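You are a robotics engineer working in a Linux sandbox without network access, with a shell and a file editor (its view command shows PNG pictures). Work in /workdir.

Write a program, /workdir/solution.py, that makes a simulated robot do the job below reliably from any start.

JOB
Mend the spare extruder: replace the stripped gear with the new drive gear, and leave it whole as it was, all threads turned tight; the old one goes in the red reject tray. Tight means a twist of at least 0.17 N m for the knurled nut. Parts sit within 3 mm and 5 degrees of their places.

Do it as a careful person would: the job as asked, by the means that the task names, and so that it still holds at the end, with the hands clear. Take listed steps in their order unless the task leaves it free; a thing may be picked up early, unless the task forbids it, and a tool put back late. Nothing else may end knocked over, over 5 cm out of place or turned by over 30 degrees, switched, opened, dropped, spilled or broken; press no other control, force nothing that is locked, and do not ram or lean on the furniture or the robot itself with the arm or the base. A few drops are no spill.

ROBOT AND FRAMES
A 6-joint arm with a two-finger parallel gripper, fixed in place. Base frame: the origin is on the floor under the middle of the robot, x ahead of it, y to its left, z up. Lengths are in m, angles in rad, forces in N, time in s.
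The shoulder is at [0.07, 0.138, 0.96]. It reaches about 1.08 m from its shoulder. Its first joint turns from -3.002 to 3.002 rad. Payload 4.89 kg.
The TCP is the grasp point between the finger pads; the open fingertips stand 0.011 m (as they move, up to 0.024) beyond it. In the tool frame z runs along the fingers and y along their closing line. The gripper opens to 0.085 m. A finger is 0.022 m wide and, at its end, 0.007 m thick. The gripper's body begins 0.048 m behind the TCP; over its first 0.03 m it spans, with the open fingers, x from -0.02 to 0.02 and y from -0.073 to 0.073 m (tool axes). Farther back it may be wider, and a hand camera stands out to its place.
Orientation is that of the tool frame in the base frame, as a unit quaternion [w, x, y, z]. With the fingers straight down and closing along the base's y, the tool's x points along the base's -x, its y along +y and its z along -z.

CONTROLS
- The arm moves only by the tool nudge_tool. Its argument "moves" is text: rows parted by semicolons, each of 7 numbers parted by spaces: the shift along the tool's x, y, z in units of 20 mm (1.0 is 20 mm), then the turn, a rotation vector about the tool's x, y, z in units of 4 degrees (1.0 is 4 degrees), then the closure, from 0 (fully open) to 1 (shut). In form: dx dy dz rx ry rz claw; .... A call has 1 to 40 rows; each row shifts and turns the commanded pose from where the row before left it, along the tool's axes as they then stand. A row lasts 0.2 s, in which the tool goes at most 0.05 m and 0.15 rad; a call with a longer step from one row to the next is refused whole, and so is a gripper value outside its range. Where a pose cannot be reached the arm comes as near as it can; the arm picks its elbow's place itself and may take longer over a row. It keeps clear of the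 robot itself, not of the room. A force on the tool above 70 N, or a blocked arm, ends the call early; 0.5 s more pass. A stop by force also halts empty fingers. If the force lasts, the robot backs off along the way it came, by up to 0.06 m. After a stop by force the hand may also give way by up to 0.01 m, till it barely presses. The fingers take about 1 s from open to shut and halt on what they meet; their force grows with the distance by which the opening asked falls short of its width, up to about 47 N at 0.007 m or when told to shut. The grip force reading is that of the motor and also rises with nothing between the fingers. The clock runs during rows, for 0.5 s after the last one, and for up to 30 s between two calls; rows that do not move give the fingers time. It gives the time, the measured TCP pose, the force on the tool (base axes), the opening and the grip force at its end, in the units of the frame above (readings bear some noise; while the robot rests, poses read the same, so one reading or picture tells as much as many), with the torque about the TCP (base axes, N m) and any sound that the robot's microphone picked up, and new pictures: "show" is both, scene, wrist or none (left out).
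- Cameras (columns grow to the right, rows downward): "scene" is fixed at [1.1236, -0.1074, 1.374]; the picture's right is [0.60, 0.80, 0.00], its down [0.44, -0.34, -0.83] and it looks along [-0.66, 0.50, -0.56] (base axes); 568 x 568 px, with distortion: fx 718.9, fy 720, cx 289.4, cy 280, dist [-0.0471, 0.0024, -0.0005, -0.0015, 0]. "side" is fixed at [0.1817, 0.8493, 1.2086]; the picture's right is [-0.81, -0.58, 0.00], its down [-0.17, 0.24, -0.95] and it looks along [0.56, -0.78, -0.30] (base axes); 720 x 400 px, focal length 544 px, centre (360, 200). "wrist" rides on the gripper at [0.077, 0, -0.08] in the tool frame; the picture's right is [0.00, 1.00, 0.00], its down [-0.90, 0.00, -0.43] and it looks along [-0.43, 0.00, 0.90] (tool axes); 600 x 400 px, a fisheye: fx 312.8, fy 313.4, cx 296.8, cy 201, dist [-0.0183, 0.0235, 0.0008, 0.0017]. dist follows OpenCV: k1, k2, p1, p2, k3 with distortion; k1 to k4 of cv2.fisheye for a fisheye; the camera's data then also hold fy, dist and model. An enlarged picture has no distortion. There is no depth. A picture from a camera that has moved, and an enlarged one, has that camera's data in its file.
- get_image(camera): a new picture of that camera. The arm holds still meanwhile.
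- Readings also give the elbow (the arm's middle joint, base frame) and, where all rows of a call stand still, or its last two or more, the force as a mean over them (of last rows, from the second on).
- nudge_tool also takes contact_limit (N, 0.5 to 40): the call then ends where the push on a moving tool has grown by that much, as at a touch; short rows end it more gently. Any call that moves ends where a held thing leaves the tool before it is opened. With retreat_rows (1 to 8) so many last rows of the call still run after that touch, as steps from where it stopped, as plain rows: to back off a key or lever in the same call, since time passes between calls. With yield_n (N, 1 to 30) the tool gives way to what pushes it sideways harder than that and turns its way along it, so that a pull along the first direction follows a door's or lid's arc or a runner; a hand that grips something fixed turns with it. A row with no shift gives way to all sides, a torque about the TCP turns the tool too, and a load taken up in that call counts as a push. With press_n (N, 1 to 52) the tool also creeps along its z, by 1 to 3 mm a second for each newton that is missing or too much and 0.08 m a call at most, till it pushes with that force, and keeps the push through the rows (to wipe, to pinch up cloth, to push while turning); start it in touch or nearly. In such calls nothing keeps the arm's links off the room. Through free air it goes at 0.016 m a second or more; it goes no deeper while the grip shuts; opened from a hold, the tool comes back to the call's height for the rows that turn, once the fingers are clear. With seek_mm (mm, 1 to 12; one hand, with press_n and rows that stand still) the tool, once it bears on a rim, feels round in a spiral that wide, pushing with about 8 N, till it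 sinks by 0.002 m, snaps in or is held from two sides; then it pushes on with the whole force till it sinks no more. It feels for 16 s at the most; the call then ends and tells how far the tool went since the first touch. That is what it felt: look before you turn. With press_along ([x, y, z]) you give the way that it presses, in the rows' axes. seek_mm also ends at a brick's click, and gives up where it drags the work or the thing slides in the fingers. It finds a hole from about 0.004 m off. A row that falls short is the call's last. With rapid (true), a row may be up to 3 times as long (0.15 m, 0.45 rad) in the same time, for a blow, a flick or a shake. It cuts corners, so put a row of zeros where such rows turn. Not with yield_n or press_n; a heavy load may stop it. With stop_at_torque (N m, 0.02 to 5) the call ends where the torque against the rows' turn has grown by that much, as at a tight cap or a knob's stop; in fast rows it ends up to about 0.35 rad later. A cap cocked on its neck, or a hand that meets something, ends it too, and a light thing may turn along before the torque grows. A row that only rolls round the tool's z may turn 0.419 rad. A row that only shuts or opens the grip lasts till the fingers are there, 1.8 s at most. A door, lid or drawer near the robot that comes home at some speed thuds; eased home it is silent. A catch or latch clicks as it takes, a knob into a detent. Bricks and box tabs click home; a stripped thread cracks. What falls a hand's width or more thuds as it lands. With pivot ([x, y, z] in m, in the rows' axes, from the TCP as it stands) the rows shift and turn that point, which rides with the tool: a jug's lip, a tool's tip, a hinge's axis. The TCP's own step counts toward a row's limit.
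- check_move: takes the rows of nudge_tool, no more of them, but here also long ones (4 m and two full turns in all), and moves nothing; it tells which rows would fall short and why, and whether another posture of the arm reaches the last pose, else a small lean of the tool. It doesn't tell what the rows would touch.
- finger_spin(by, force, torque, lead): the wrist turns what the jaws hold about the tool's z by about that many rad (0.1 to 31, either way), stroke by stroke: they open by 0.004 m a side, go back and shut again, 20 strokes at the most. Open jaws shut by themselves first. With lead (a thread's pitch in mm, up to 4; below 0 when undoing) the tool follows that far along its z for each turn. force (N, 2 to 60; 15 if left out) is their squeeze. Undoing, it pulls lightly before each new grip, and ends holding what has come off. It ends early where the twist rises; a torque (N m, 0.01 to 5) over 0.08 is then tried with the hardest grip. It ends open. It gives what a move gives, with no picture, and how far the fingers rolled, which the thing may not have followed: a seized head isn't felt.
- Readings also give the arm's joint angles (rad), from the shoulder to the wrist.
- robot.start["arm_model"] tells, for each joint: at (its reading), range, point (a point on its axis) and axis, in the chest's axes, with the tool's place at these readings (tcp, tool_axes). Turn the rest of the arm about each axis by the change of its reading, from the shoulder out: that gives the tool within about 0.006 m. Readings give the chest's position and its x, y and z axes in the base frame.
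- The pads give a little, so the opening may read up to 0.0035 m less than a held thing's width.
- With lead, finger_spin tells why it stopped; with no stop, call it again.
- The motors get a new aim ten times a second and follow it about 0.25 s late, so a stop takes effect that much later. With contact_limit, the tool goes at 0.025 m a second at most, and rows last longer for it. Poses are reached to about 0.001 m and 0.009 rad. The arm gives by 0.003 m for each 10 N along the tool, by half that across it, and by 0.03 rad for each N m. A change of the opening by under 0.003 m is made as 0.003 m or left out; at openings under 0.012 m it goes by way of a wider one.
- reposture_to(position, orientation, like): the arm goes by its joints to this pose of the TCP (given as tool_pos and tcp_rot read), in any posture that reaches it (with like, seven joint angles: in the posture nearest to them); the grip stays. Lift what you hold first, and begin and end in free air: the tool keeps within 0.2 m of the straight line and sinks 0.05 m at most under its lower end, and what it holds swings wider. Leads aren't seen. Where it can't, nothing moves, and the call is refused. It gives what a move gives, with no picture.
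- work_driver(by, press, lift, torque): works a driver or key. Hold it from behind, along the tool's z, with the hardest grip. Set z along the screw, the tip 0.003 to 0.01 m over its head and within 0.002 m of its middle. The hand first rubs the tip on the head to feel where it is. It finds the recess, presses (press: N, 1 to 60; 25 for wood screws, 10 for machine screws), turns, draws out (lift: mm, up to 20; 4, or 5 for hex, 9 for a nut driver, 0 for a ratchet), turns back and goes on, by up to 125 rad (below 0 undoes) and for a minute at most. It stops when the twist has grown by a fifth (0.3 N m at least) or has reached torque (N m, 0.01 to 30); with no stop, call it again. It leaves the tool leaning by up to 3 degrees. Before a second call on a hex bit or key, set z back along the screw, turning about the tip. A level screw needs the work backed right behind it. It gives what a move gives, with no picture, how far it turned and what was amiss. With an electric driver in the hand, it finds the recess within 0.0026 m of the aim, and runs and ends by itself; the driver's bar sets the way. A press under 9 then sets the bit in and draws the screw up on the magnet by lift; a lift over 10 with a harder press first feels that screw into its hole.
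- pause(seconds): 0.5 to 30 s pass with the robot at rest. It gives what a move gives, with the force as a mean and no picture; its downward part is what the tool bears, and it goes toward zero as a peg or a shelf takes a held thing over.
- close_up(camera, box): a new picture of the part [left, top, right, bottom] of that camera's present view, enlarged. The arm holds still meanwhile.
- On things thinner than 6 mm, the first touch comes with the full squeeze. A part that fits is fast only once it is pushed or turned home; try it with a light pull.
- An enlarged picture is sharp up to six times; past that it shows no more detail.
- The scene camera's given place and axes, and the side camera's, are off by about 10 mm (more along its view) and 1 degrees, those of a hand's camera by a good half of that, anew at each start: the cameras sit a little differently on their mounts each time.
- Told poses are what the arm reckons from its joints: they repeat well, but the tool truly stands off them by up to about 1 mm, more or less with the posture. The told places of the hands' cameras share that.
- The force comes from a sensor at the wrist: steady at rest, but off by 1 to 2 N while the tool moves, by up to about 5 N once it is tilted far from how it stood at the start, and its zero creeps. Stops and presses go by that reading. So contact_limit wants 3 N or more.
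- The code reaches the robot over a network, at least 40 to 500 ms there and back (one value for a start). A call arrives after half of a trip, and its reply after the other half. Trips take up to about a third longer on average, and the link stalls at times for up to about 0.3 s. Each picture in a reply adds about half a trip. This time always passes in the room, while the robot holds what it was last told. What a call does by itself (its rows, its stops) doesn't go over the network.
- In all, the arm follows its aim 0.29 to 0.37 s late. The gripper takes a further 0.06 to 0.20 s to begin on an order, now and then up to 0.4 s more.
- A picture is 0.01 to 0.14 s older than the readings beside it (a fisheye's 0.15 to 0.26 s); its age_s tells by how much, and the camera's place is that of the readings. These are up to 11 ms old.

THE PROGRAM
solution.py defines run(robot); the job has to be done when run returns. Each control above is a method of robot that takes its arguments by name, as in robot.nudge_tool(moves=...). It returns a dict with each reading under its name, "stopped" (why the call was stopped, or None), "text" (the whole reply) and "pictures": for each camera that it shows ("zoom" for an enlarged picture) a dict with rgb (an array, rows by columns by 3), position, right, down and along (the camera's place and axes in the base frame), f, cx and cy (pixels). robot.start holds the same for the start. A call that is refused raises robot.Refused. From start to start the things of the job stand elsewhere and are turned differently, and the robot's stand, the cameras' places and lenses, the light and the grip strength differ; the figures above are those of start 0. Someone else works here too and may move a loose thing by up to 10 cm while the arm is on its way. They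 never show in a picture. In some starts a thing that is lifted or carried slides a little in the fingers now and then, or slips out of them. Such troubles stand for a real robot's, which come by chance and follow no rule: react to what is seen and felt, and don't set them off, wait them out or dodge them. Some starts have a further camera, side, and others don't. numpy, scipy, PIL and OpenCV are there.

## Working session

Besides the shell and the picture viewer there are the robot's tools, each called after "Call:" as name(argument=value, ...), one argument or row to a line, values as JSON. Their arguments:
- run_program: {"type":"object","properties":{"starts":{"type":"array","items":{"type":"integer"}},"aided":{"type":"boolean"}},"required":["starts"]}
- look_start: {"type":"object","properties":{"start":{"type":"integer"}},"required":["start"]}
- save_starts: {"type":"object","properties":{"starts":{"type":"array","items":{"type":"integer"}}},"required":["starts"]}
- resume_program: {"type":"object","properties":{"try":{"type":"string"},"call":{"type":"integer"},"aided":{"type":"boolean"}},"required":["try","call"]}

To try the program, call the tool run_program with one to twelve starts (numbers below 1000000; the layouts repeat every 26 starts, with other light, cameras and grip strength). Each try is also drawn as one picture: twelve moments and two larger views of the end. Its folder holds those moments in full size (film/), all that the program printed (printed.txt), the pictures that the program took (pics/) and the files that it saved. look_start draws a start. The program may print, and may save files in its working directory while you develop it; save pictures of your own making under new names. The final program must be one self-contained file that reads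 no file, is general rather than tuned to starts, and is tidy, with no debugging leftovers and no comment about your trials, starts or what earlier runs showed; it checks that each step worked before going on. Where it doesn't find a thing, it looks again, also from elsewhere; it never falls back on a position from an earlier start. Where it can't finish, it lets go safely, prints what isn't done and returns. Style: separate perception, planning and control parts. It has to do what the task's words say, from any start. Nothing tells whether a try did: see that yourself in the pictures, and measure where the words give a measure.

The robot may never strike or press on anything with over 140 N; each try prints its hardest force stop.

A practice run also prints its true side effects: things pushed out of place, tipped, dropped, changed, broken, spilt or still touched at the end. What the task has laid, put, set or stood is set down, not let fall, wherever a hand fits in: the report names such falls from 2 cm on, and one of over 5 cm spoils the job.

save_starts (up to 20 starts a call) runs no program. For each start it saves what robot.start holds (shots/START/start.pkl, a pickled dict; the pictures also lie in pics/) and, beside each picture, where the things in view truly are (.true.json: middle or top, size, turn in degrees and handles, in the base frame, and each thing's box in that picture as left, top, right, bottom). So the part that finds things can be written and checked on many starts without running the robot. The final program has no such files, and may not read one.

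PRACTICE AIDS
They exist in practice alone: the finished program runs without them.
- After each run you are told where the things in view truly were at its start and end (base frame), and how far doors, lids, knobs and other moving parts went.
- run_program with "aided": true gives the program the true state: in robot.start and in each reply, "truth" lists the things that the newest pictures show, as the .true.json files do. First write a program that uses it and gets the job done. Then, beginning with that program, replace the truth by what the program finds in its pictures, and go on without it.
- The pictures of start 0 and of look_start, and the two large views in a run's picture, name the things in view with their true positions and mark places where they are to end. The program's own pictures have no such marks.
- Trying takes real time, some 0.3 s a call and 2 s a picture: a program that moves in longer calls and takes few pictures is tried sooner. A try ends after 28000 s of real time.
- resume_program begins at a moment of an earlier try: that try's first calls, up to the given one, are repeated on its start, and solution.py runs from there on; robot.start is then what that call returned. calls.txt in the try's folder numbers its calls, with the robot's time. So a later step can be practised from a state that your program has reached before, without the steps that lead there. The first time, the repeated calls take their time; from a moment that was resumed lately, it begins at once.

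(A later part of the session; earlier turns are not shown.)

```bash
cd /workdir && ls && wc -l src/*.py && cat build.py && cat src/f_job.py
```

```text
__pycache__
asm.py
build.py
c.py
devlib.py
dims.py
disasm.py
disasm2.py
eng0.py
few.py
forces.py
hand0.py
lg.sh
lib.py
m9.pkl
mont.py
off.py
only_survey.py
p.py
pics
pk.py
runs
shots
solution.py
src
start0
t1.py
t10.py
t11.py
t12.py
t13.py
t14.py
t15.py
t16.py
t2.py
t3.py
t4.py
t5.py
t6.py
t7.py
t8.py
t9.py
tr.py
v
x_blocks.py
x_dcover.py
x_drop.py
x_moved.py
x_pull.py
x_push.py
x_restore.py
x_t.py
   310 src/a_geometry.py
   569 src/c_perception.py
   464 src/d_planning.py
   152 src/e_control.py
   682 src/f_job.py
    48 src/z_dev.py
  2225 total
import sys,re
dev='final' not in sys.argv
s=''.join(open(f'/workdir/src/{n}.py').read() for n in('a_geometry','c_perception','d_planning','e_control','f_job'))
if dev:
    s+=open('/workdir/src/z_dev.py').read()
    for a in sys.argv[1:]:
        if a.endswith('.py'): s+='\n'+open(a).read()
else: s=''.join(l for l in s.splitlines(True) if not l.rstrip().endswith('#DEV'))
out='/workdir/lib.py' if 'lib' in sys.argv else '/workdir/solution.py'
open(out,'w').write(s); compile(s,out,'exec'); print(out,len(s.splitlines()),'lines')


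# ======================================================================================
# The job
# ======================================================================================

USUAL_BENCH_HEIGHT = 0.8        # only to aim the first look; the real height is measured
TIGHT = 0.17                    # N m; more is sought first, as a margin for the sensor's noise
NUT_WIDTH, NUT_OPENING = 24 * MM, 31 * MM
THREAD_LENGTH = 6.5 * MM
SEARCH_RADIUS = 0.13
TRIES = 10


class Job:
    def __init__(self, robot):
        self.robot, self.hand = robot, Hand(robot)
        self.camera = Camera(robot, self.hand)

        def on_frame(seat, tip, x=0):
            return {"seat": level(np.array([x, 0, seat]) * MM), "pin": (tip - seat) * MM}

        self.frame = Part("extruder", FRAME, "teal")
        self.tray = Part("reject tray", TRAY, "red")
        self.cover = Part("gear cover", COVER, "yellow", **on_frame(COVER_SEAT, STUD_TIP))
        self.old_gear = Part("stripped gear", replace(GEAR, scrap=True), **on_frame(GEAR_SEAT, SHAFT_TIP))
        self.new_gear = Part("new drive gear", GEAR, "orange", **on_frame(GEAR_SEAT, SHAFT_TIP))
        self.nuts = [Part(f"{which} knurled nut", NUT, **on_frame(NUT_SEAT, STUD_TIP, x))
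                     for which, x in (("first", -STUD_X), ("second", STUD_X))]
        self.parts = [self.frame, self.tray, self.cover, self.old_gear, self.new_gear, *self.nuts]
        self.room, self.stations, self.overview = None, [], []
        self.calibrated, self.slid = False, np.zeros(3)

    def steps(self):
        return [
            ("find the extruder", self.measure),
            *((f"find the {part.name}", self.find, part) for part in (self.tray, self.new_gear)),
            ("bring the extruder within reach", self.bring_near),
            *((f"take off the {part.name}", self.take_off, part) for part in (*self.nuts, self.cover)),
            ("put the stripped gear in the reject tray", self.discard),
            *((f"fit the {part.name}", self.mount, part) for part in (self.new_gear, self.cover)),
            *((f"fit and tighten the {nut.name}", self.fasten, nut) for nut in self.nuts),
            ("slide the extruder back to its place", self.put_back),
        ]

    def run(self):
        steps = self.steps()
        while steps and self.insist(*steps[0]):
            steps.pop(0)
        self.withdraw()
        print("Not done: " + "; ".join(step[0] for step in steps) if steps else "The extruder is mended.")

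    def insist(self, name, step, *arguments):
        """Do a step; after a mishap, tidy up and do it again from how things then are."""
        say('==', name)  #DEV
        for attempt in range(TRIES):
            try:
                if attempt:
                    self.recover()
                step(*arguments)
                return True
            except Trouble as trouble:
                print(f"While trying to {name}: {trouble}")
                if isinstance(trouble, Dropped):
                    self.lose_load()
                if isinstance(trouble, Bumped) and self.room:
                    self.room.snags.append(self.hand.measured)
        return False

    # ---- mishaps

    def lose_load(self):
        hand = self.hand
        if hand.load:
            hand.load.last = hand.measured.pose @ hand.hold
        hand.load = None

    def recover(self):
        """Get the hand empty and into free air."""
        hand = self.hand
        if hand.load and hand.opening < 3 * MM:
            self.lose_load()
        if not hand.load:
            hand.jaws(max(hand.opening + JAW_PLAY * (hand.claw == 1), 0.03)).wait(5).run()
        if hand.feel(backed_off(hand.aim).drawn_in(), 15, 5 * MM) and hand.load:
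            self.let_go()
        if hand.load:
            self.check_hold()
            self.lay_aside(hand.load)
        if self.calibrated:
            before = self.frame.pose.p
            self.find(self.frame)
            self.slid += self.frame.pose.p - before

    def withdraw(self):
        """Leave nothing in the hand, and the hand well above the work."""
        for step in (self.recover, self.recover, self.unload, self.unload, self.rise, self.rise):
            try:
                if self.hand.load or step == self.rise and self.room:
                    step()
            except Trouble as trouble:
                print(f"While withdrawing: {trouble}")
                if isinstance(trouble, Dropped):
                    self.lose_load()

    def unload(self):
        """Set down in the tray what has found no other place."""
        hand = self.hand
        self.travel(Aim(self.tray.last.p + UP * 0.1, bearing(self.tray.last.p)).drawn_in())
        hand.feel(hand.aim.shifted(-UP * 0.1), 4, 2 * MM)
        self.let_go()

    def rise(self):
        above = self.hand.aim.p * [1, 1, 0] + UP * (self.room.bench.z + 0.28)
        self.travel(Aim(above, bearing(above)).drawn_in(), None if self.hand.load else max(self.hand.opening, 0.03))

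    # ---- what is where

    def offset(self, part):
        """A part's last known pose relative to its seat."""
        return (self.frame.pose @ part.seat).inv @ part.last

    def was_on_pin(self, part):
        if not (part.seat and part.last and self.frame.pose) or part is self.hand.load:
            return False
        offset = self.offset(part)
        return norm(offset.p[:2]) < 3 * MM and -2 * MM < offset.p[2] < part.pin and offset.tilt < 12 * DEG

    def on_pin(self, part):
        return part.there and self.was_on_pin(part)

    def seated(self, part):
        skin = part.shape.skin
        return self.on_pin(part) and (self.offset(part)(skin) - skin)[:, 2].max() < 2.4 * MM

    @property
    def riders(self):
        return [part for part in self.parts if self.on_pin(part)]

    @property
    def cover_due(self):
        """Whether the cover has yet to come off."""
        return self.on_pin(self.cover) and self.on_pin(self.old_gear)

    def note(self, part, pose):
        """Take a new pose for a part, the same way round as before; the frame takes its riders along."""
        if part.last and not part.kind.round and pose.R[:, 0] @ part.last.R[:, 0] < 0:
            pose = pose @ level(yaw=np.pi)
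        for rider in self.parts:
            if part is self.frame and self.was_on_pin(rider):
                rider.last = pose @ part.last.inv @ rider.last
        part.pose = pose

    def appearance(self, part):
        """What to match in the pictures for a part, and the things that may hide it."""
        riders = self.riders if part is self.frame else []
        shape = part.shape.carrying([(rider.shape, part.pose.inv @ rider.pose) for rider in riders])
        return replace(part.kind, shape=shape), self.room.others(part, *riders)

    # ---- looking

    def travel(self, goal, opening=None):
        hand = self.hand
        if opening:
            hand.jaws(opening).run()
        hand.aim = hand.measured
        hand.follow(plan_path(hand.aim, goal, hand.points, self.room), 0.02 if hand.load else 0.03)

    def look_at(self, point, radius, distance=0.07, yaw=None, unlike=None):
        opening = None if self.hand.load else FULL_OPENING
        points = self.hand.points if self.hand.load else hand_points(FULL_OPENING)
        yaw = self.hand.aim.yaw if yaw is None else yaw
        self.travel(plan_view(point, distance + 0.04 * bool(self.hand.load), yaw, points, self.room, unlike), opening)
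        return self.camera.close(point, radius)

    def look_around(self):
        views = []
        for aim in self.stations:
            if self.room:
                self.travel(aim)
            else:
                self.hand.follow([aim], 0.04)
            views.append(self.camera.wide())
        return views

    def survey(self):
        """Find the extruder from afar and map the bench around it."""
        views = [View(picture, level()) for picture in self.robot.start["pictures"].values()]
        guesses = [patch.centre for patch in spot_extruder(views, USUAL_BENCH_HEIGHT)]
        guesses = [np.mean(guesses, 0)] if guesses else []
        guesses += [0.85 * heading(turn * DEG) + UP * (USUAL_BENCH_HEIGHT + NUT_SEAT * MM) for turn in (20, -20, 60)]
        for guess in guesses:
            bench = guess - UP * (NUT_SEAT * MM - 0.02)
            self.stations = survey_aims(bench)
            self.overview = self.look_around()
            sightings = spot_extruder(self.overview, bench[2])
            if len(sightings) >= 3:
                centre = triangulate(sightings) - UP * NUT_SEAT * MM
                self.room = Room(Bench(self.overview, centre), self.parts)
                return level(centre, np.angle(sum(np.exp(2j * patch.yaw) for patch in sightings)) / 2)
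        raise Trouble("the extruder is nowhere in sight")

    def assume_closed(self, frame):
        self.frame.pose = frame
        for part in (self.old_gear, self.cover, *self.nuts):
            part.pose = frame @ part.seat
        self.room.bench.explain(self.frame)

    def measure(self):
        """Measure the extruder's pose together with how the hand's camera really sits."""
        self.camera.mount = level()
        self.assume_closed(self.survey())
        target, views = self.cover.middle, []
        for turn, aside in ((-125, 0), (-45, -0.035), (45, 0.035), (125, 0)):
            station = target + aside * np.cross(UP, outward(target))
            aim = plan_view(station, 0.07, bearing(target) + turn * DEG, self.hand.points, self.room)
            self.travel(aim, FULL_OPENING)
            views.append(self.camera.close(self.frame.middle, 0.105))
        frame, mount = calibrate(views, self.frame.pose)
        self.assume_closed(frame)
        rise = self.touch_top(min(self.nuts, key=lambda nut: norm(nut.pose.p)))
        say('  touched', '%.2f' % (rise / MM))  #DEV
        places = np.array([frame.p] * len(views))
        frame, self.camera.mount = reconcile(views, places, frame.shifted(UP * rise), SLIDING, mount, FREE)
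        self.assume_closed(frame)
        self.room.bench.z = frame.p[2]
        for view in self.overview:
            view.remount(self.camera.mount)
        self.calibrated = True

    def touch_top(self, nut):
        """How much higher a nut's top is felt to be than it was seen."""
        aim = Aim(nut.pose.p + UP * (NUT_HEIGHT * MM + finger_reach(0)), self.hand.aim.yaw)
        self.travel(aim.shifted(UP * 0.033), MM / 100)
        if not self.hand.feel(aim.shifted(-UP * 0.033), 4, 1.5 * MM):
            raise Trouble("the nut is not where it was seen")
        rise = self.hand.measured.p[2] - aim.p[2]
        self.hand.by(UP * 0.02).run()
        return rise

    def confirm(self, part, needed=SURE):
        """Check from where the hand stands that a part is still in its place, and refine its pose."""
        view = self.camera.close(part.middle, part.shape.radius + 0.008)
        kind, others = self.appearance(part)
        match = track(kind, part.pose, [view], others)
        say('  confirm', part.name, np.round((match.pose.p - part.pose.p) / MM, 1), '%.2f' % match.score, truth=(part, match.pose, view, others))  #DEV
        if match.score < needed or not has_colour(part, match.pose, view):
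            return False
        self.note(part, match.pose)
        return True

    def locate_again(self, part):
        if not self.confirm(part):
            self.find(part)

    def leads(self, part):
        """Places where a part may be, the likeliest first, each with a yaw; looks about as needed."""
        room, near = self.room, self.frame.pose.p
        if not part.last:
            for near, yaw in sightings(part, self.overview, near, room.bench)[:1]:
                yield near, yaw
        else:
            near = part.last(part.shape.middle)
            if part.pose or room.depth(part.last(part.shape.skin) - UP * 8 * MM).max() > 0:
                yield near, part.last.yaw
        near = near * [1, 1, 0] + UP * room.bench.z
        views, close = [], []
        for turn in (-60, 60):
            close.append(self.look_at(near, SEARCH_RADIUS, 0.2, bearing(near) + turn * DEG))
            views.append(self.camera.wide())
        if part.colour is None:
            yield from scan(part.kind, close, room.floor(near, SEARCH_RADIUS, 2.5 * MM), room.others(part))
        yield from sightings(part, views, near, room.bench, room.others(part))
        yield from sightings(part, self.look_around(), near, room.bench, room.others(part), self.overview)

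    def examine(self, part, point, yaw):
        """The best match for a part near a point, from two sides."""
        radius, distance = part.shape.radius + 0.02, 0.05 + 0.4 * part.shape.radius
        kind, others = self.appearance(part)
        views = [self.look_at(point, radius, distance)]
        views.append(self.look_at(point, radius, distance, unlike=self.hand.aim))
        match = locate(kind, point, yaw, views, others)
        pose = match.pose if kind.jaws else level([*match.pose.p[:2], self.room.bench.z], match.pose.yaw)
        say('  find', part.name, np.round(point, 3), np.round(pose.p, 4), 'tilt %.1f' % (pose.tilt / DEG), '%.2f' % match.score, truth=(part, pose, views[1], others))  #DEV
        taken = any(shape is part.shape and norm(other.p - pose.p) < 0.01 for shape, other in others)
        return replace(match, pose=pose, score=match.score * (has_colour(part, pose, views[0]) and not taken))

    def find(self, part):
        """Measure a part's full pose, searching for it if need be."""
        best = Match(None, SEEN, 0)
        for point, yaw in self.leads(part):
            if Aim(point, 0).slack > -0.12:
                best = max(best, self.examine(part, point, yaw), key=lambda match: match.score)
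            if best.score >= SURE:
                break
            part.there = part is self.frame
        if not best.pose:
            raise Trouble(f"the {part.name} was not found")
< truncated lines 369-423 >
....feel(hand.aim.shifted(UP * lift), 12, 4 * MM):
                self.let_go()
                raise Trouble(f"the {part.name} is stuck")
        finally:
            part.pose = None
        taken = hand.hold(part.shape.middle)
        self.check_hold()
        aside, _, down = hand.hold(part.shape.middle) - taken
        if down > 2.5 * MM and abs(aside) < MM:
            hand.feel(aim, 5)
            self.let_go()
            raise Trouble(f"the {part.name} slid towards the fingertips")

    def drag(self, part):
        """Draw a hemmed-in part into the open under the shut fingertips."""
        hand = self.hand
        aim, shift = plan_drag(part, self.room, hand.aim.yaw)
        say('  drag', np.round(shift / MM), 'lean %.0f' % (norm(aim.lean) / DEG))  #DEV
        self.travel(backed_off(aim), MM / 100)
        part.pose = None
        if hand.feel(aim.shifted(-UP * 0.018), 4, 2 * MM):
            start = hand.by(-UP * 0.7 * MM).aim
            hand.feel(start.shifted(shift), 12, 2 * MM)
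            part.last = part.last.shifted(hand.aim.p - start.p)
        hand.to(backed_off(hand.aim), 0.01).wait().run()

    def let_go(self):
        """Open the fingers on a part that has been set down, and draw them back."""
        hand, part = self.hand, self.hand.load
        pose = hand.measured.pose @ hand.hold
        hand.ease().jaws(hand.opening + release_play(pose.tilt)).wait(1).run()
        hand.load, part.pose = None, pose
        hand.to(backed_off(hand.aim), 0.01).wait().run()

    def lay_down(self, part, goals, base=None):
        """Set the held part down on one of the places that `goals(attitude)` offers.

        Gives how much higher than planned it came to bear; infinite if it met nothing."""
        hand = self.hand

        def plan(rise):
            _, attitude, fall = best_attitude(part.kind, hand.hold, hand.opening)
            places = [(cost, pose.shifted(UP * fall)) for cost, pose in goals(attitude)]
            opening = hand.opening + release_play(np.arccos(attitude[2, 2]))
            return plan_placing(part, hand.hold, places, rise, opening, self.room, hand.aim.yaw), fall

        rise = 0.045 if base else 0.022
        if base:
            self.hover_over(base, lambda: self.travel(plan(rise)[0].shifted(UP * rise)))
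        else:
            self.travel(plan(rise)[0].shifted(UP * rise))
        self.check_hold()
        aim, fall = plan(rise)
        if norm(aim.p[:2] - hand.aim.p[:2]) > 0.005 or aim.angle_to(hand.aim) > 0.1:
            self.travel(aim.shifted(UP * rise))
        if not hand.feel(aim.shifted(UP * 0.004), 5, 3 * MM) and not hand.feel(aim.shifted(-UP * 0.012 * (not fall)), 4):
            return 0.0 if fall else np.inf
        return hand.measured.p[2] - aim.p[2]

    def lay_aside(self, part):
        """Set the held part down on bare bench, as upright as the grip allows."""
        hand, near = self.hand, self.frame.pose(part.seat.p)
        spared = [parking_outline(self.cover, self.frame.pose.p, self.room)] if self.cover_due else []
        for attempt in range(3):
            height = self.lay_down(part, lambda attitude: parking_goals(part, attitude, near, self.room, spared))
            say('  laid', part.name, 'height %.1f' % (height / MM))  #DEV
            if height < (4, 4, 12)[attempt] * MM:
                self.let_go()
                if part.pose.tilt < 5 * DEG and height < 4 * MM:
                    part.pose = level([*part.pose.p[:2], self.room.bench.z], part.pose.yaw)
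                if not (self.parked(part) and self.confirm(part)):
                    self.find(part)
                return
            self.room.spoilt.append((hand.measured.pose @ hand.hold)(part.shape.skin))
            hand.by(UP * 0.025).run()
            self.check_hold()
        raise Trouble(f"no level place for the {part.name}")

    def over_seat(self, part, yaw):
        """Bring the held part just over its shaft or studs; gives the tool's aim for the seat."""
        hand, rise = self.hand, part.pin + 0.01

        def plan():
            seat = self.frame.pose @ part.seat
            goals = [(0, seat)] + ([] if part.kind.round else [(1, seat @ level(yaw=np.pi))])
            return plan_placing(part, hand.hold, goals, rise, hand.opening + 7 * MM, self.room, yaw)

        self.hover_over(self.frame, lambda: self.travel(plan().shifted(UP * rise)))
        if not self.check_hold():
            raise Trouble(f"the {part.name} is not seen clearly in the fingers")
        aim = plan()
        self.travel(aim.shifted(UP * rise))
        return aim

    # ---- the steps

    def parked(self, part):
        return part.pose and part.pose.tilt < 5 * DEG and abs(part.pose.p[2] - self.room.bench.z) < 2.5 * MM

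    def take_off(self, part):
        for _ in range(5):
            if not part.pose:
                self.find(part)
            if self.parked(part):
                return
            if part in self.nuts and self.on_pin(part):
                self.unscrew(part)
            else:
                self.pick(part)
            self.lay_aside(part)
        raise Trouble(f"the {part.name} does not stay upright on the bench")

    def in_tray(self, part):
        inside = self.tray.pose.inv(part.middle)
        return np.abs(inside[:2]).max() < 0.035 and inside[2] < 0.02

    def discard(self):
        gear = self.old_gear
        if not gear.pose:
            self.find(gear)
        if not self.in_tray(gear):
            self.pick(gear)
            height = self.lay_down(
                gear, lambda attitude: [(0, resting(gear, attitude, self.tray.pose(UP * TRAY_FLOOR * MM)))], self.tray)
            say('  in tray, height %.1f' % (height / MM))  #DEV
            if height > 8 * MM:
                raise Trouble("the gear did not come down on the tray's floor")
            self.let_go()
            self.locate_again(gear)
        if not self.in_tray(gear):
            raise Trouble("the gear is not in the tray")

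    def mount(self, part):
        """Slide a part down its shaft or studs. A gear that lands tooth on tooth is turned by a little."""
        hand = self.hand
        if not part.pose:
            self.find(part)
        if self.seated(part):
            return
        self.pick(part)
        for attempt in range(5):
            if attempt == 0 or gap > part.pin - 6 * MM or not part.kind.round:
                aim = self.over_seat(part, hand.aim.yaw)
            else:
                axis = self.frame.pose.p
                hand.swing(0.4 * TOOTH_PITCH, axis).wait(1).run()
                aim = aim.turned(0.4 * TOOTH_PITCH, axis)
            hand.feel(aim.shifted(-UP * 4 * MM), 10, 2 * MM)
            gap = hand.measured.p[2] - aim.p[2]
            say('  gap %.1f' % (gap / MM))  #DEV
            if gap < 2 * MM:
                break
            meshing = part.kind.round and gap <= part.pin - 6 * MM
            hand.feel(aim.shifted(UP * (gap + 3 * MM if meshing else part.pin + 0.01)), 20, 3 * MM)
        else:
            hand.feel(aim.shifted(UP * (part.pin + 0.01)), 20, 3 * MM)
            raise Trouble(f"the {part.name} does not go home")
        self.let_go()
        self.find(part)
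        say('  offset', np.round(self.offset(part).p / MM, 1), '%.1f' % (self.offset(part).tilt / DEG))  #DEV
        if not self.seated(part):
            raise Trouble(f"the {part.name} is not on its seat")

    # ---- threads

    def grip_nut(self, axis, tips, yaw):
        """Take a new grip on the nut on this axis, with the fingertips this far above the cover.

        The open fingers are turned back higher up, over the blocks on the cover."""
        hand = self.hand
        aim = Aim(axis + UP * (tips + finger_reach(NUT_WIDTH)), yaw)
        height = max(hand.aim.p[2] - axis[2], 0.0115 + finger_reach(NUT_OPENING)) + 0.03 * norm(hand.aim.lean)
        hand.load = None
        hand.jaws(NUT_OPENING).to(Aim(axis + UP * height, hand.aim.yaw), 0.01).roll(yaw - hand.aim.yaw).to(aim, 0.01)
        hand.squeeze(NUT_WIDTH)

    def stroke(self, axis, angle, turn, **guards):
        """Turn the gripped nut and follow its thread. Gives the axis, corrected by how the hand was drawn round."""
        hand, before = self.hand, self.hand.measured.p
        stopped = hand.by(UP * THREAD_PITCH * angle / (2 * np.pi)).roll(angle, turn).wait().run(**guards)
        if not stopped:
            axis = axis + 0.5 * ((before + hand.measured.p) / 2 - axis) * [1, 1, 0]
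        return axis, stopped

    def over_nut(self, nut, low, high):
        """Hover over a nut on its stud; gives its axis at the seat, its height and the yaw for the strokes."""
        def approach():
            yaw = across_yaw(self.frame.pose, nut.seat, low, high)
            self.travel(nut_aim(self.frame.pose, nut.seat, 0.027, yaw), NUT_OPENING)
            return yaw

        yaw = self.hover_over(nut, approach)
        height = self.offset(nut).p[2]
        return nut.pose.p - UP * height, max(height, 0), yaw

    def unscrew(self, nut):
        """Turn a nut till a light pull lifts it, and take it off the stud."""
        hand = self.hand
        axis, height, yaw = self.over_nut(nut, -165 * DEG, -15 * DEG)
        nut.pose = None
        for _ in range(20):
            self.grip_nut(axis, stroke_tips(height), yaw)
            axis, _ = self.stroke(axis, np.pi, 0.41)
            height = min(height + THREAD_PITCH / 2, THREAD_LENGTH)
            if height > THREAD_LENGTH - 1.2 * MM:
                nut.last = level(axis + UP * height)
                hold = hand.measured.pose.inv @ nut.last
                if hand.lifts():
                    hand.load, hand.hold = nut, hold
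                    if not hand.feel(hand.aim.shifted(UP * 0.01), 8, 2 * MM):
                        return
        raise Trouble(f"the {nut.name} does not come off")

    def start_thread(self, nut):
        """Set the nut on its stud and give it the first half turn, after which it has to hold against a light pull."""
        hand = self.hand
        self.pick(nut)
        aim = self.over_seat(nut, across_yaw(self.frame.pose, nut.seat, 15 * DEG, 165 * DEG))
        axis = self.frame.pose(nut.seat.p)
        hand.feel(aim.shifted(UP * (THREAD_LENGTH - 4 * MM)), 4)
        height = hand.measured.p[2] - aim.p[2]
        say('  nut met the stud at %.1f' % (height / MM))  #DEV
        if not THREAD_LENGTH - 2.5 * MM < height < nut.pin + 1.5 * MM:
            raise Trouble(f"the {nut.name} missed its stud")
        back, forth = half_turn(hand.measured, axis, self.room)
        say('  first swing %.0f %.0f' % (back / DEG, forth / DEG))  #DEV
        hand.swing(back, axis).run()
        hand.by(-UP * 1.5 * MM).swing(-forth, axis).wait().run(stop_at_torque=0.1)
        if hand.lifts():
            raise Trouble(f"the {nut.name} did not take the thread")
        return axis, THREAD_LENGTH - THREAD_PITCH / 2

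    def run_down(self, nut, axis, height):
        """Turn the nut on till it bears on the cover, and tighten it."""
        yaw = across_yaw(self.frame.pose, nut.seat, 15 * DEG, 165 * DEG)
        for count in range(20):
            nut.last = level(axis + UP * height)
            self.grip_nut(axis, stroke_tips(height), yaw)
            if count < 3:
                self.hand.by(-UP * MM)
            axis, stopped = self.stroke(axis, -np.pi, 0.3, stop_at_torque=0.08)
            height = max(height - THREAD_PITCH / 2, 0)
            if stopped:  #DEV
                say('  met the cover after', count + 1)  #DEV
            if stopped and self.tighten(nut, axis):
                return
        raise Trouble(f"the {nut.name} does not take the thread")

    def tighten(self, nut, axis):
        """Twist the nut in short pushes till the wrist reads it tight; False if it is still running freely."""
        hand = self.hand
        yaw = across_yaw(self.frame.pose, nut.seat, -110 * DEG, 110 * DEG) + 32 * DEG
        hand.jaws(NUT_OPENING).wait(1).run()
        zero = hand.twist(5)
        for rate, enough in ((2, 0.21), (2, 0.2), (4, 0.2), (8, 0.19), (8, 0.19), (2, 0.18), (2, TIGHT)):
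            self.grip_nut(axis, 6 * MM, yaw)
            pushes = []
            while len(pushes) < 3 or len(pushes) < 8 and np.mean(pushes[-3:]) < 0.23:
                hand.roll(-8 * DEG, rate * DEG).run()
                pushes.append(hand.twist() - zero)
            say('  twists', np.round(pushes, 2), 'zero %.3f' % zero, hand.reading['finger_force'])  #DEV
            if np.mean(pushes[-3:]) >= enough:
                return True
            if np.mean(pushes[-3:]) < 0.06:
                return False
        raise Trouble(f"the {nut.name} does not get tight")

    def fasten(self, nut):
        if not nut.pose:
            self.find(nut)
        if self.on_pin(nut):
            axis, height, _ = self.over_nut(nut, 15 * DEG, 165 * DEG)
            nut.pose = None
        else:
            axis, height = self.start_thread(nut)
        self.run_down(nut, axis, height)
        self.hand.jaws(NUT_OPENING).by(UP * HOVER, 0.01).run()
        nut.there = True
        self.find(nut)
        say('  offset', np.round(self.offset(nut).p / MM, 1), '%.1f' % (self.offset(nut).tilt / DEG))  #DEV
        if not self.seated(nut):
            if self.on_pin(nut):
                self.unscrew(nut)
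            raise Trouble(f"the {nut.name} did not come down on the cover")

    # ---- reach

    def slide(self, shift):
        """Slide the closed extruder over the bench by its cover."""
        hand = self.hand

        def approach():
            aim = plan_handle(self.frame.pose, shift, self.room, hand.aim.yaw)
            self.travel(backed_off(aim), 0.042)
            return self.frame.pose.inv @ aim.pose

        aim = self.hover_over(self.frame, approach)
        aim = Aim.of(self.frame.pose @ aim)
        if hand.feel(aim, 8, 4 * MM):
            raise Bumped("the fingers met something at the cover")
        hand.squeeze(28 * MM)
        hand.feel(aim.shifted(shift + 3 * MM * unit(shift)), 40, 2 * MM)
        moved = (hand.measured.p - aim.p) * [1, 1, 0]
        hand.by((hand.measured.p - hand.aim.p) * [1, 1, 0]).jaws(0.042).by(UP * HOVER, 0.01).wait().run()
        self.slid += moved
        self.note(self.frame, self.frame.pose.shifted(moved))
        before = self.frame.pose.p
        self.locate_again(self.frame)
        self.slid += self.frame.pose.p - before

    def bring_near(self):
        for _ in range(3):
            shift = plan_slide(self.frame, [nut.seat for nut in self.nuts], self.riders, self.room)
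            say('  slide', shift)  #DEV
            if shift is None:
                return
            self.slide(shift)
        raise Trouble("the extruder does not slide")

    def put_back(self):
        for _ in range(3):
            if norm(self.slid) < 0.01:
                return
            self.slide(-self.slid)
        raise Trouble("the extruder does not slide back")


def run(robot):
    robot = Logged(robot)  #DEV
    Job(robot).run()
```

```bash
cd /workdir && sed -n 295,365p src/f_job.py; cat src/e_control.py; cat src/z_dev.py
```

```text
                break
            part.there = part is self.frame
        if not best.pose:
            raise Trouble(f"the {part.name} was not found")
        self.note(part, best.pose)
        if part.seat and norm(self.offset(part).p) < 0.025:
            self.locate_again(self.frame)
            self.note(part, best.pose)
        self.room.bench.explain(part)

    def check_hold(self):
        """See how the held part really sits in the fingers."""
        hand, part = self.hand, self.hand.load
        expected = hand.measured.pose @ hand.hold
        view = self.camera.close(expected(part.shape.middle), part.shape.radius + 0.01, of_load=True)
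        match = locate_in_hand(part.kind, expected, view)
        say('  hold', part.name, '%.2f' % match.score, truth=(part, match.pose, view, ()))  #DEV
        if match.score >= SEEN:
            hand.hold = view.tool.inv @ match.pose
        return match.score >= SEEN

    # ---- picking and placing

    def hover_over(self, part, plan):
        """Go to where the plan says for a part, till the part is seen to be still in its place."""
        for needed in (SURE, SEEN, SEEN):
            if not part.pose:
                self.find(part)
            result = plan()
            if self.confirm(part, needed):
                return result
            if self.on_pin(part):
                self.find(self.frame)
            self.find(part)
        raise Trouble(f"the {part.name} does not stay where it is seen")

    def pick(self, part):
        def approach():
            seat = None if part.kind.round else self.frame.pose @ part.seat
            try:
                grasp, aim = plan_grasp(part, self.room, self.hand.aim.yaw, seat)
            except Trouble:
                if not self.on_pin(part):
                    self.drag(part)
                raise
            self.travel(backed_off(aim), grasp.opening)
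            return grasp

        hand, grasp = self.hand, self.hover_over(part, approach)
        aim = Aim.of(squared(part) @ grasp.hold.inv)
        say('  grasp', part.name, 'w', grasp.width, 'cost %.2f' % grasp.cost, 'lean %.0f' % (norm(aim.lean) / DEG), 'yaw %.0f' % (aim.yaw / DEG))  #DEV
        lift = 0.012 + (part.pin - self.offset(part).p[2] if self.on_pin(part) else 0.004)
        try:
            if hand.feel(aim, 8, 4 * MM):
                raise Bumped(f"the fingers met something at the {part.name}")
            hand.squeeze(grasp.width)
            hold = hand.measured.pose.inv @ part.pose
            hand.load, hand.hold, part.pose = part, hold.shifted(EY * (grasp.hold.p - hold.p)), None
            if hand.feel(hand.aim.shifted(UP * lift), 12, 4 * MM):
                self.let_go()
                raise Trouble(f"the {part.name} is stuck")
        finally:
            part.pose = None
        taken = hand.hold(part.shape.middle)
        self.check_hold()
        aside, _, down = hand.hold(part.shape.middle) - taken
        if down > 2.5 * MM and abs(aside) < MM:
            hand.feel(aim, 5)
            self.let_go()
            raise Trouble(f"the {part.name} slid towards the fingertips")



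# ======================================================================================
# Control
# ======================================================================================

FULL_OPENING = 0.085
WARY_STRETCH, WARY_TURN = 0.03, 15 * DEG
BUMP, PRESSED = 6.0, 10.0       # N: a rise of the force on the way, and a force at rest, that mean a touch


class Hand:
    """Queues rows of motion, runs them, and keeps track of the commanded pose and of what is held."""

    def __init__(self, robot):
        self.robot, self.reading = robot, robot.start
        self.aim, self.claw, self.rows = self.measured, 0.0, []
        self.load = self.hold = None

    @property
    def measured(self):
        w, x, y, z = self.reading["tcp_rot"]
        return Aim.of(Pose(Rotation.from_quat([x, y, z, w]).as_matrix(), np.array(self.reading["tool_pos"])))

    @property
    def opening(self):
        return self.reading["gripper_width"]

    @property
    def points(self):
        """The outside of the hand and of its load, in the tool's frame."""
        if self.load:
            return np.vstack([hand_points(self.opening), self.hold(self.load.shape.skin)])
        return hand_points(FULL_OPENING * (1 - self.claw))

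    def _row(self, aim):
        step = self.aim.pose.inv @ aim.pose
        self.rows.append((self.aim, aim, [*step.p / 0.02, *rotvec(step.R) / (4 * DEG), self.claw]))
        self.aim = aim

    def to(self, goal, step=0.025, turn=0.14):
        start = self.aim
        count = int(np.ceil(max(norm(goal.p - start.p) / step, start.angle_to(goal) / turn, 1e-6)))
        for i in range(1, count + 1):
            self._row(start.blend(goal, i / count))
        return self

    def by(self, shift, step=0.025):
        return self.to(self.aim.shifted(shift), step)

    def roll(self, angle, turn=0.41):
        """Turn about the tool's own z; positive is anticlockwise from above."""
        return self.to(replace(self.aim, yaw=self.aim.yaw + angle), turn=turn)

    def swing(self, angle, about):
        """Turn about the vertical through a point."""
        count = int(np.ceil(abs(angle) / 0.14))
        for _ in range(count):
            self._row(self.aim.turned(angle / count, about))
        return self

    def jaws(self, opening):
        claw = float(np.clip(1 - opening / FULL_OPENING, 0, 1))
        if claw != self.claw:
            self.claw = claw
            self._row(self.aim)
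        return self

    def wait(self, rows=2):
        for _ in range(rows):
            self._row(self.aim)
        return self

    def run(self, **guards):
        """Run the queued rows. True if one of the guards (contact, torque) ended them."""
        rows, self.rows = self.rows, []
        for first in range(0, len(rows), 40):
            batch = rows[first:first + 40]
            moves = "; ".join(" ".join(f"{value:.5f}" for value in row) for _, _, row in batch)
            try:
                self.reading = self.robot.nudge_tool(moves=moves, **guards)
            except self.robot.Refused as refusal:
                self.aim = batch[0][0]
                raise Trouble(f"the robot refused a move: {refusal}") from refusal
            say('    run', len(batch), guards or '', self.reading['time_s'], self.reading['tool_pos'], 'e', np.round((self.measured.p - self.aim.p) / MM, 1), 'yaw %.1f' % (self.measured.yaw / DEG), 'F', self.reading['ft_force'], 'Tz', self.reading['torque'][2], 'w', self.opening, self.reading['finger_force'], self.reading['stopped'] or '', low=1)  #DEV
            if self.reading["stopped"]:
                return self._stopped(self.reading["stopped"], batch, guards)
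        return False

    def _stopped(self, why, batch, guards):
        self.aim = self.measured
        row = re.search(r"row (\d+)", why)
        if row and "on the row" in why:
            start, end, _ = batch[int(row.group(1)) - 1]
            line = end.p - start.p
            self.aim = start.blend(end, (self.measured.p - start.p) @ line / max(line @ line, 1e-12))
        if "left the tool" in why:
            raise Dropped(why)
        if not guards:
            raise Bumped(f"the arm was stopped: {why}")
        return True

    def follow(self, path, step):
        """Go through free air along the waypoints, feeling the way for the last stretch, and come to rest."""
        *way, goal = path
        for waypoint in way:
            self.to(waypoint, step).wait(1)
        stretches = max(norm(goal.p - self.aim.p) / WARY_STRETCH, norm(goal.lean - self.aim.lean) / WARY_TURN)
        if stretches > 1:
            self.to(goal.blend(self.aim, 1 / stretches), step)
        self.run()
        if norm(self.reading["ft_force"]) > PRESSED or self.to(goal, 5 * MM).wait().run(contact_limit=BUMP):
            self.aim = self.measured
            raise Bumped("the hand met something on its way")
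        reached = self.measured
        if norm(goal.p - reached.p) > 0.01 or goal.angle_to(reached) > 0.08:
            raise Bumped("the arm did not get where it was sent")
        if norm(goal.p - reached.p) > 0.7 * MM or goal.angle_to(reached) > 0.5 * DEG:
            self.aim = reached
            self.to(goal).wait().run()

    def feel(self, goal, force, step=MM):
        """Creep towards a pose; True if something is met on the way."""
        return self.to(goal, step).run(contact_limit=force)

    def twist(self, readings=1):
        """The torque about the vertical, as a mean over the last reading and further ones at rest."""
        values = [self.reading["torque"][2]]
        for _ in range(readings - 1):
            self.wait(1).run()
            values.append(self.reading["torque"][2])
        return np.mean(values)

    def ease(self):
        """Stop pressing down."""
        return self.by(UP * max(self.measured.p[2] - self.aim.p[2], 0))

    def lifts(self):
        """Whether a light pull lifts what the fingers hold; if not, the pull is eased again."""
        before = self.measured.p[2]
        self.ease().by(UP * 2.5 * MM).wait(3).run()
        say('  pull: rose %.1f' % ((self.measured.p[2] - before) / MM), self.reading['ft_force'])  #DEV
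        if self.measured.p[2] - before > 1.4 * MM:
            return True
        self.by(-UP * 2.5 * MM)
        return False

    def squeeze(self, width):
        """Shut the fingers and check that they halt on a thing of this width."""
        self.jaws(0).wait(1).run()
        if abs(self.opening - width) > 4 * MM:
            raise Trouble(f"the fingers closed to {self.opening / MM:.0f} mm instead of {width / MM:.0f} mm")


import pickle as _pickle, os as _os
_LOG = {'robot': None, 'views': [], 'truth': None, 'n': 0, 'calls': 0}
NAMES = {'extruder': 'spare extruder', 'reject tray': 'red reject tray', 'first knurled nut': 'knurled nut', 'second knurled nut': 'knurled nut'}
class Logged:
    def __init__(s, robot):
        s._r = robot; s.start = robot.start; s.Refused = robot.Refused; s.last = robot.start; _LOG['robot'] = s
    def __getattr__(s, name):
        def call(**k):
            o = getattr(s._r, name)(**k); _LOG['calls'] += 1
            if 'tool_pos' in o: s.last = o
            for l in o['text'].split('\n'):
                if 'heard' in l: say('  HEARD', [x for x in l.split('|') if 'heard' in x])
            if o.get('pictures'):
                _LOG['truth'] = o.get('truth')
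                for cam, p in o['pictures'].items():
                    _LOG['views'].append(dict(call=_LOG['calls'], cam=cam, pic={a: b for a, b in p.items() if a != 'rgb'}, tool={a: s.last[a] for a in ('tool_pos', 'tcp_rot', 'gripper_width')}, truth=o.get('truth')))
                _pickle.dump(_LOG['views'], open('views.pkl', 'wb'))
            return o
        return call
def say(*a, low=0, truth=None):
    r = _LOG['robot']; extra = ''
    if truth:
        part, pose, view, others = truth
        T = [t for t in _LOG['truth'] or [] if t['name'] == NAMES.get(part.name, part.name)]
        c = pose(part.shape.middle)
        if T:
            t = min(T, key=lambda t: norm(np.array(t.get('centre', t.get('top'))) - c))
            extra = 'true-seen %s tilt %s yaw %s' % (np.round((np.array(t.get('centre', t.get('top'))) - c) / MM, 1), t.get('tilt'), t.get('yaw'))
        im = np.ascontiguousarray(view.rgb).copy(); X, Tn = view.visible(part.shape, pose, others)
        if len(X) > 3:
            N, res, w = view.edges_near(X, Tn, 0.8 * MM)
            for u, rr, gg in zip(view.project(X), res, w): cv2.circle(im, tuple(int(k) for k in np.round(u * 16)), 20, (0, 255, 0) if abs(rr) < 0.3 * MM and gg > 0.4 else (255, 0, 255), -1, cv2.LINE_AA, 4)
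        cv2.putText(im, '%d %s %s' % (_LOG['calls'], a[0].strip(), a[-1]), (5, 22), 0, 0.7, (0, 0, 255), 2)
        cv2.imwrite('fit%03d.jpg' % _LOG['calls'], im[..., ::-1])
    with open('log.txt', 'a') as f: _print('[%d %s]' % (_LOG['calls'], r.last['time_s'] if r else ''), *a, extra, file=f)
import builtins as _b
_print = _b.print
def print(*a):
    _print('[%d]' % _LOG['calls'], *[str(x)[:150] for x in a], flush=True); say('PRINT', *a)

_run = Job.run
def _run_and_dump(self):
    try: _run(self)
    finally:
        if self.room: _pickle.dump(dict(mount=(self.camera.mount.R, self.camera.mount.p), poses={p.name: (p.pose.R, p.pose.p) for p in self.parts if p.pose}, bench=self.room.bench.__dict__), open('state.pkl', 'wb'))
Job.run = _run_and_dump
```

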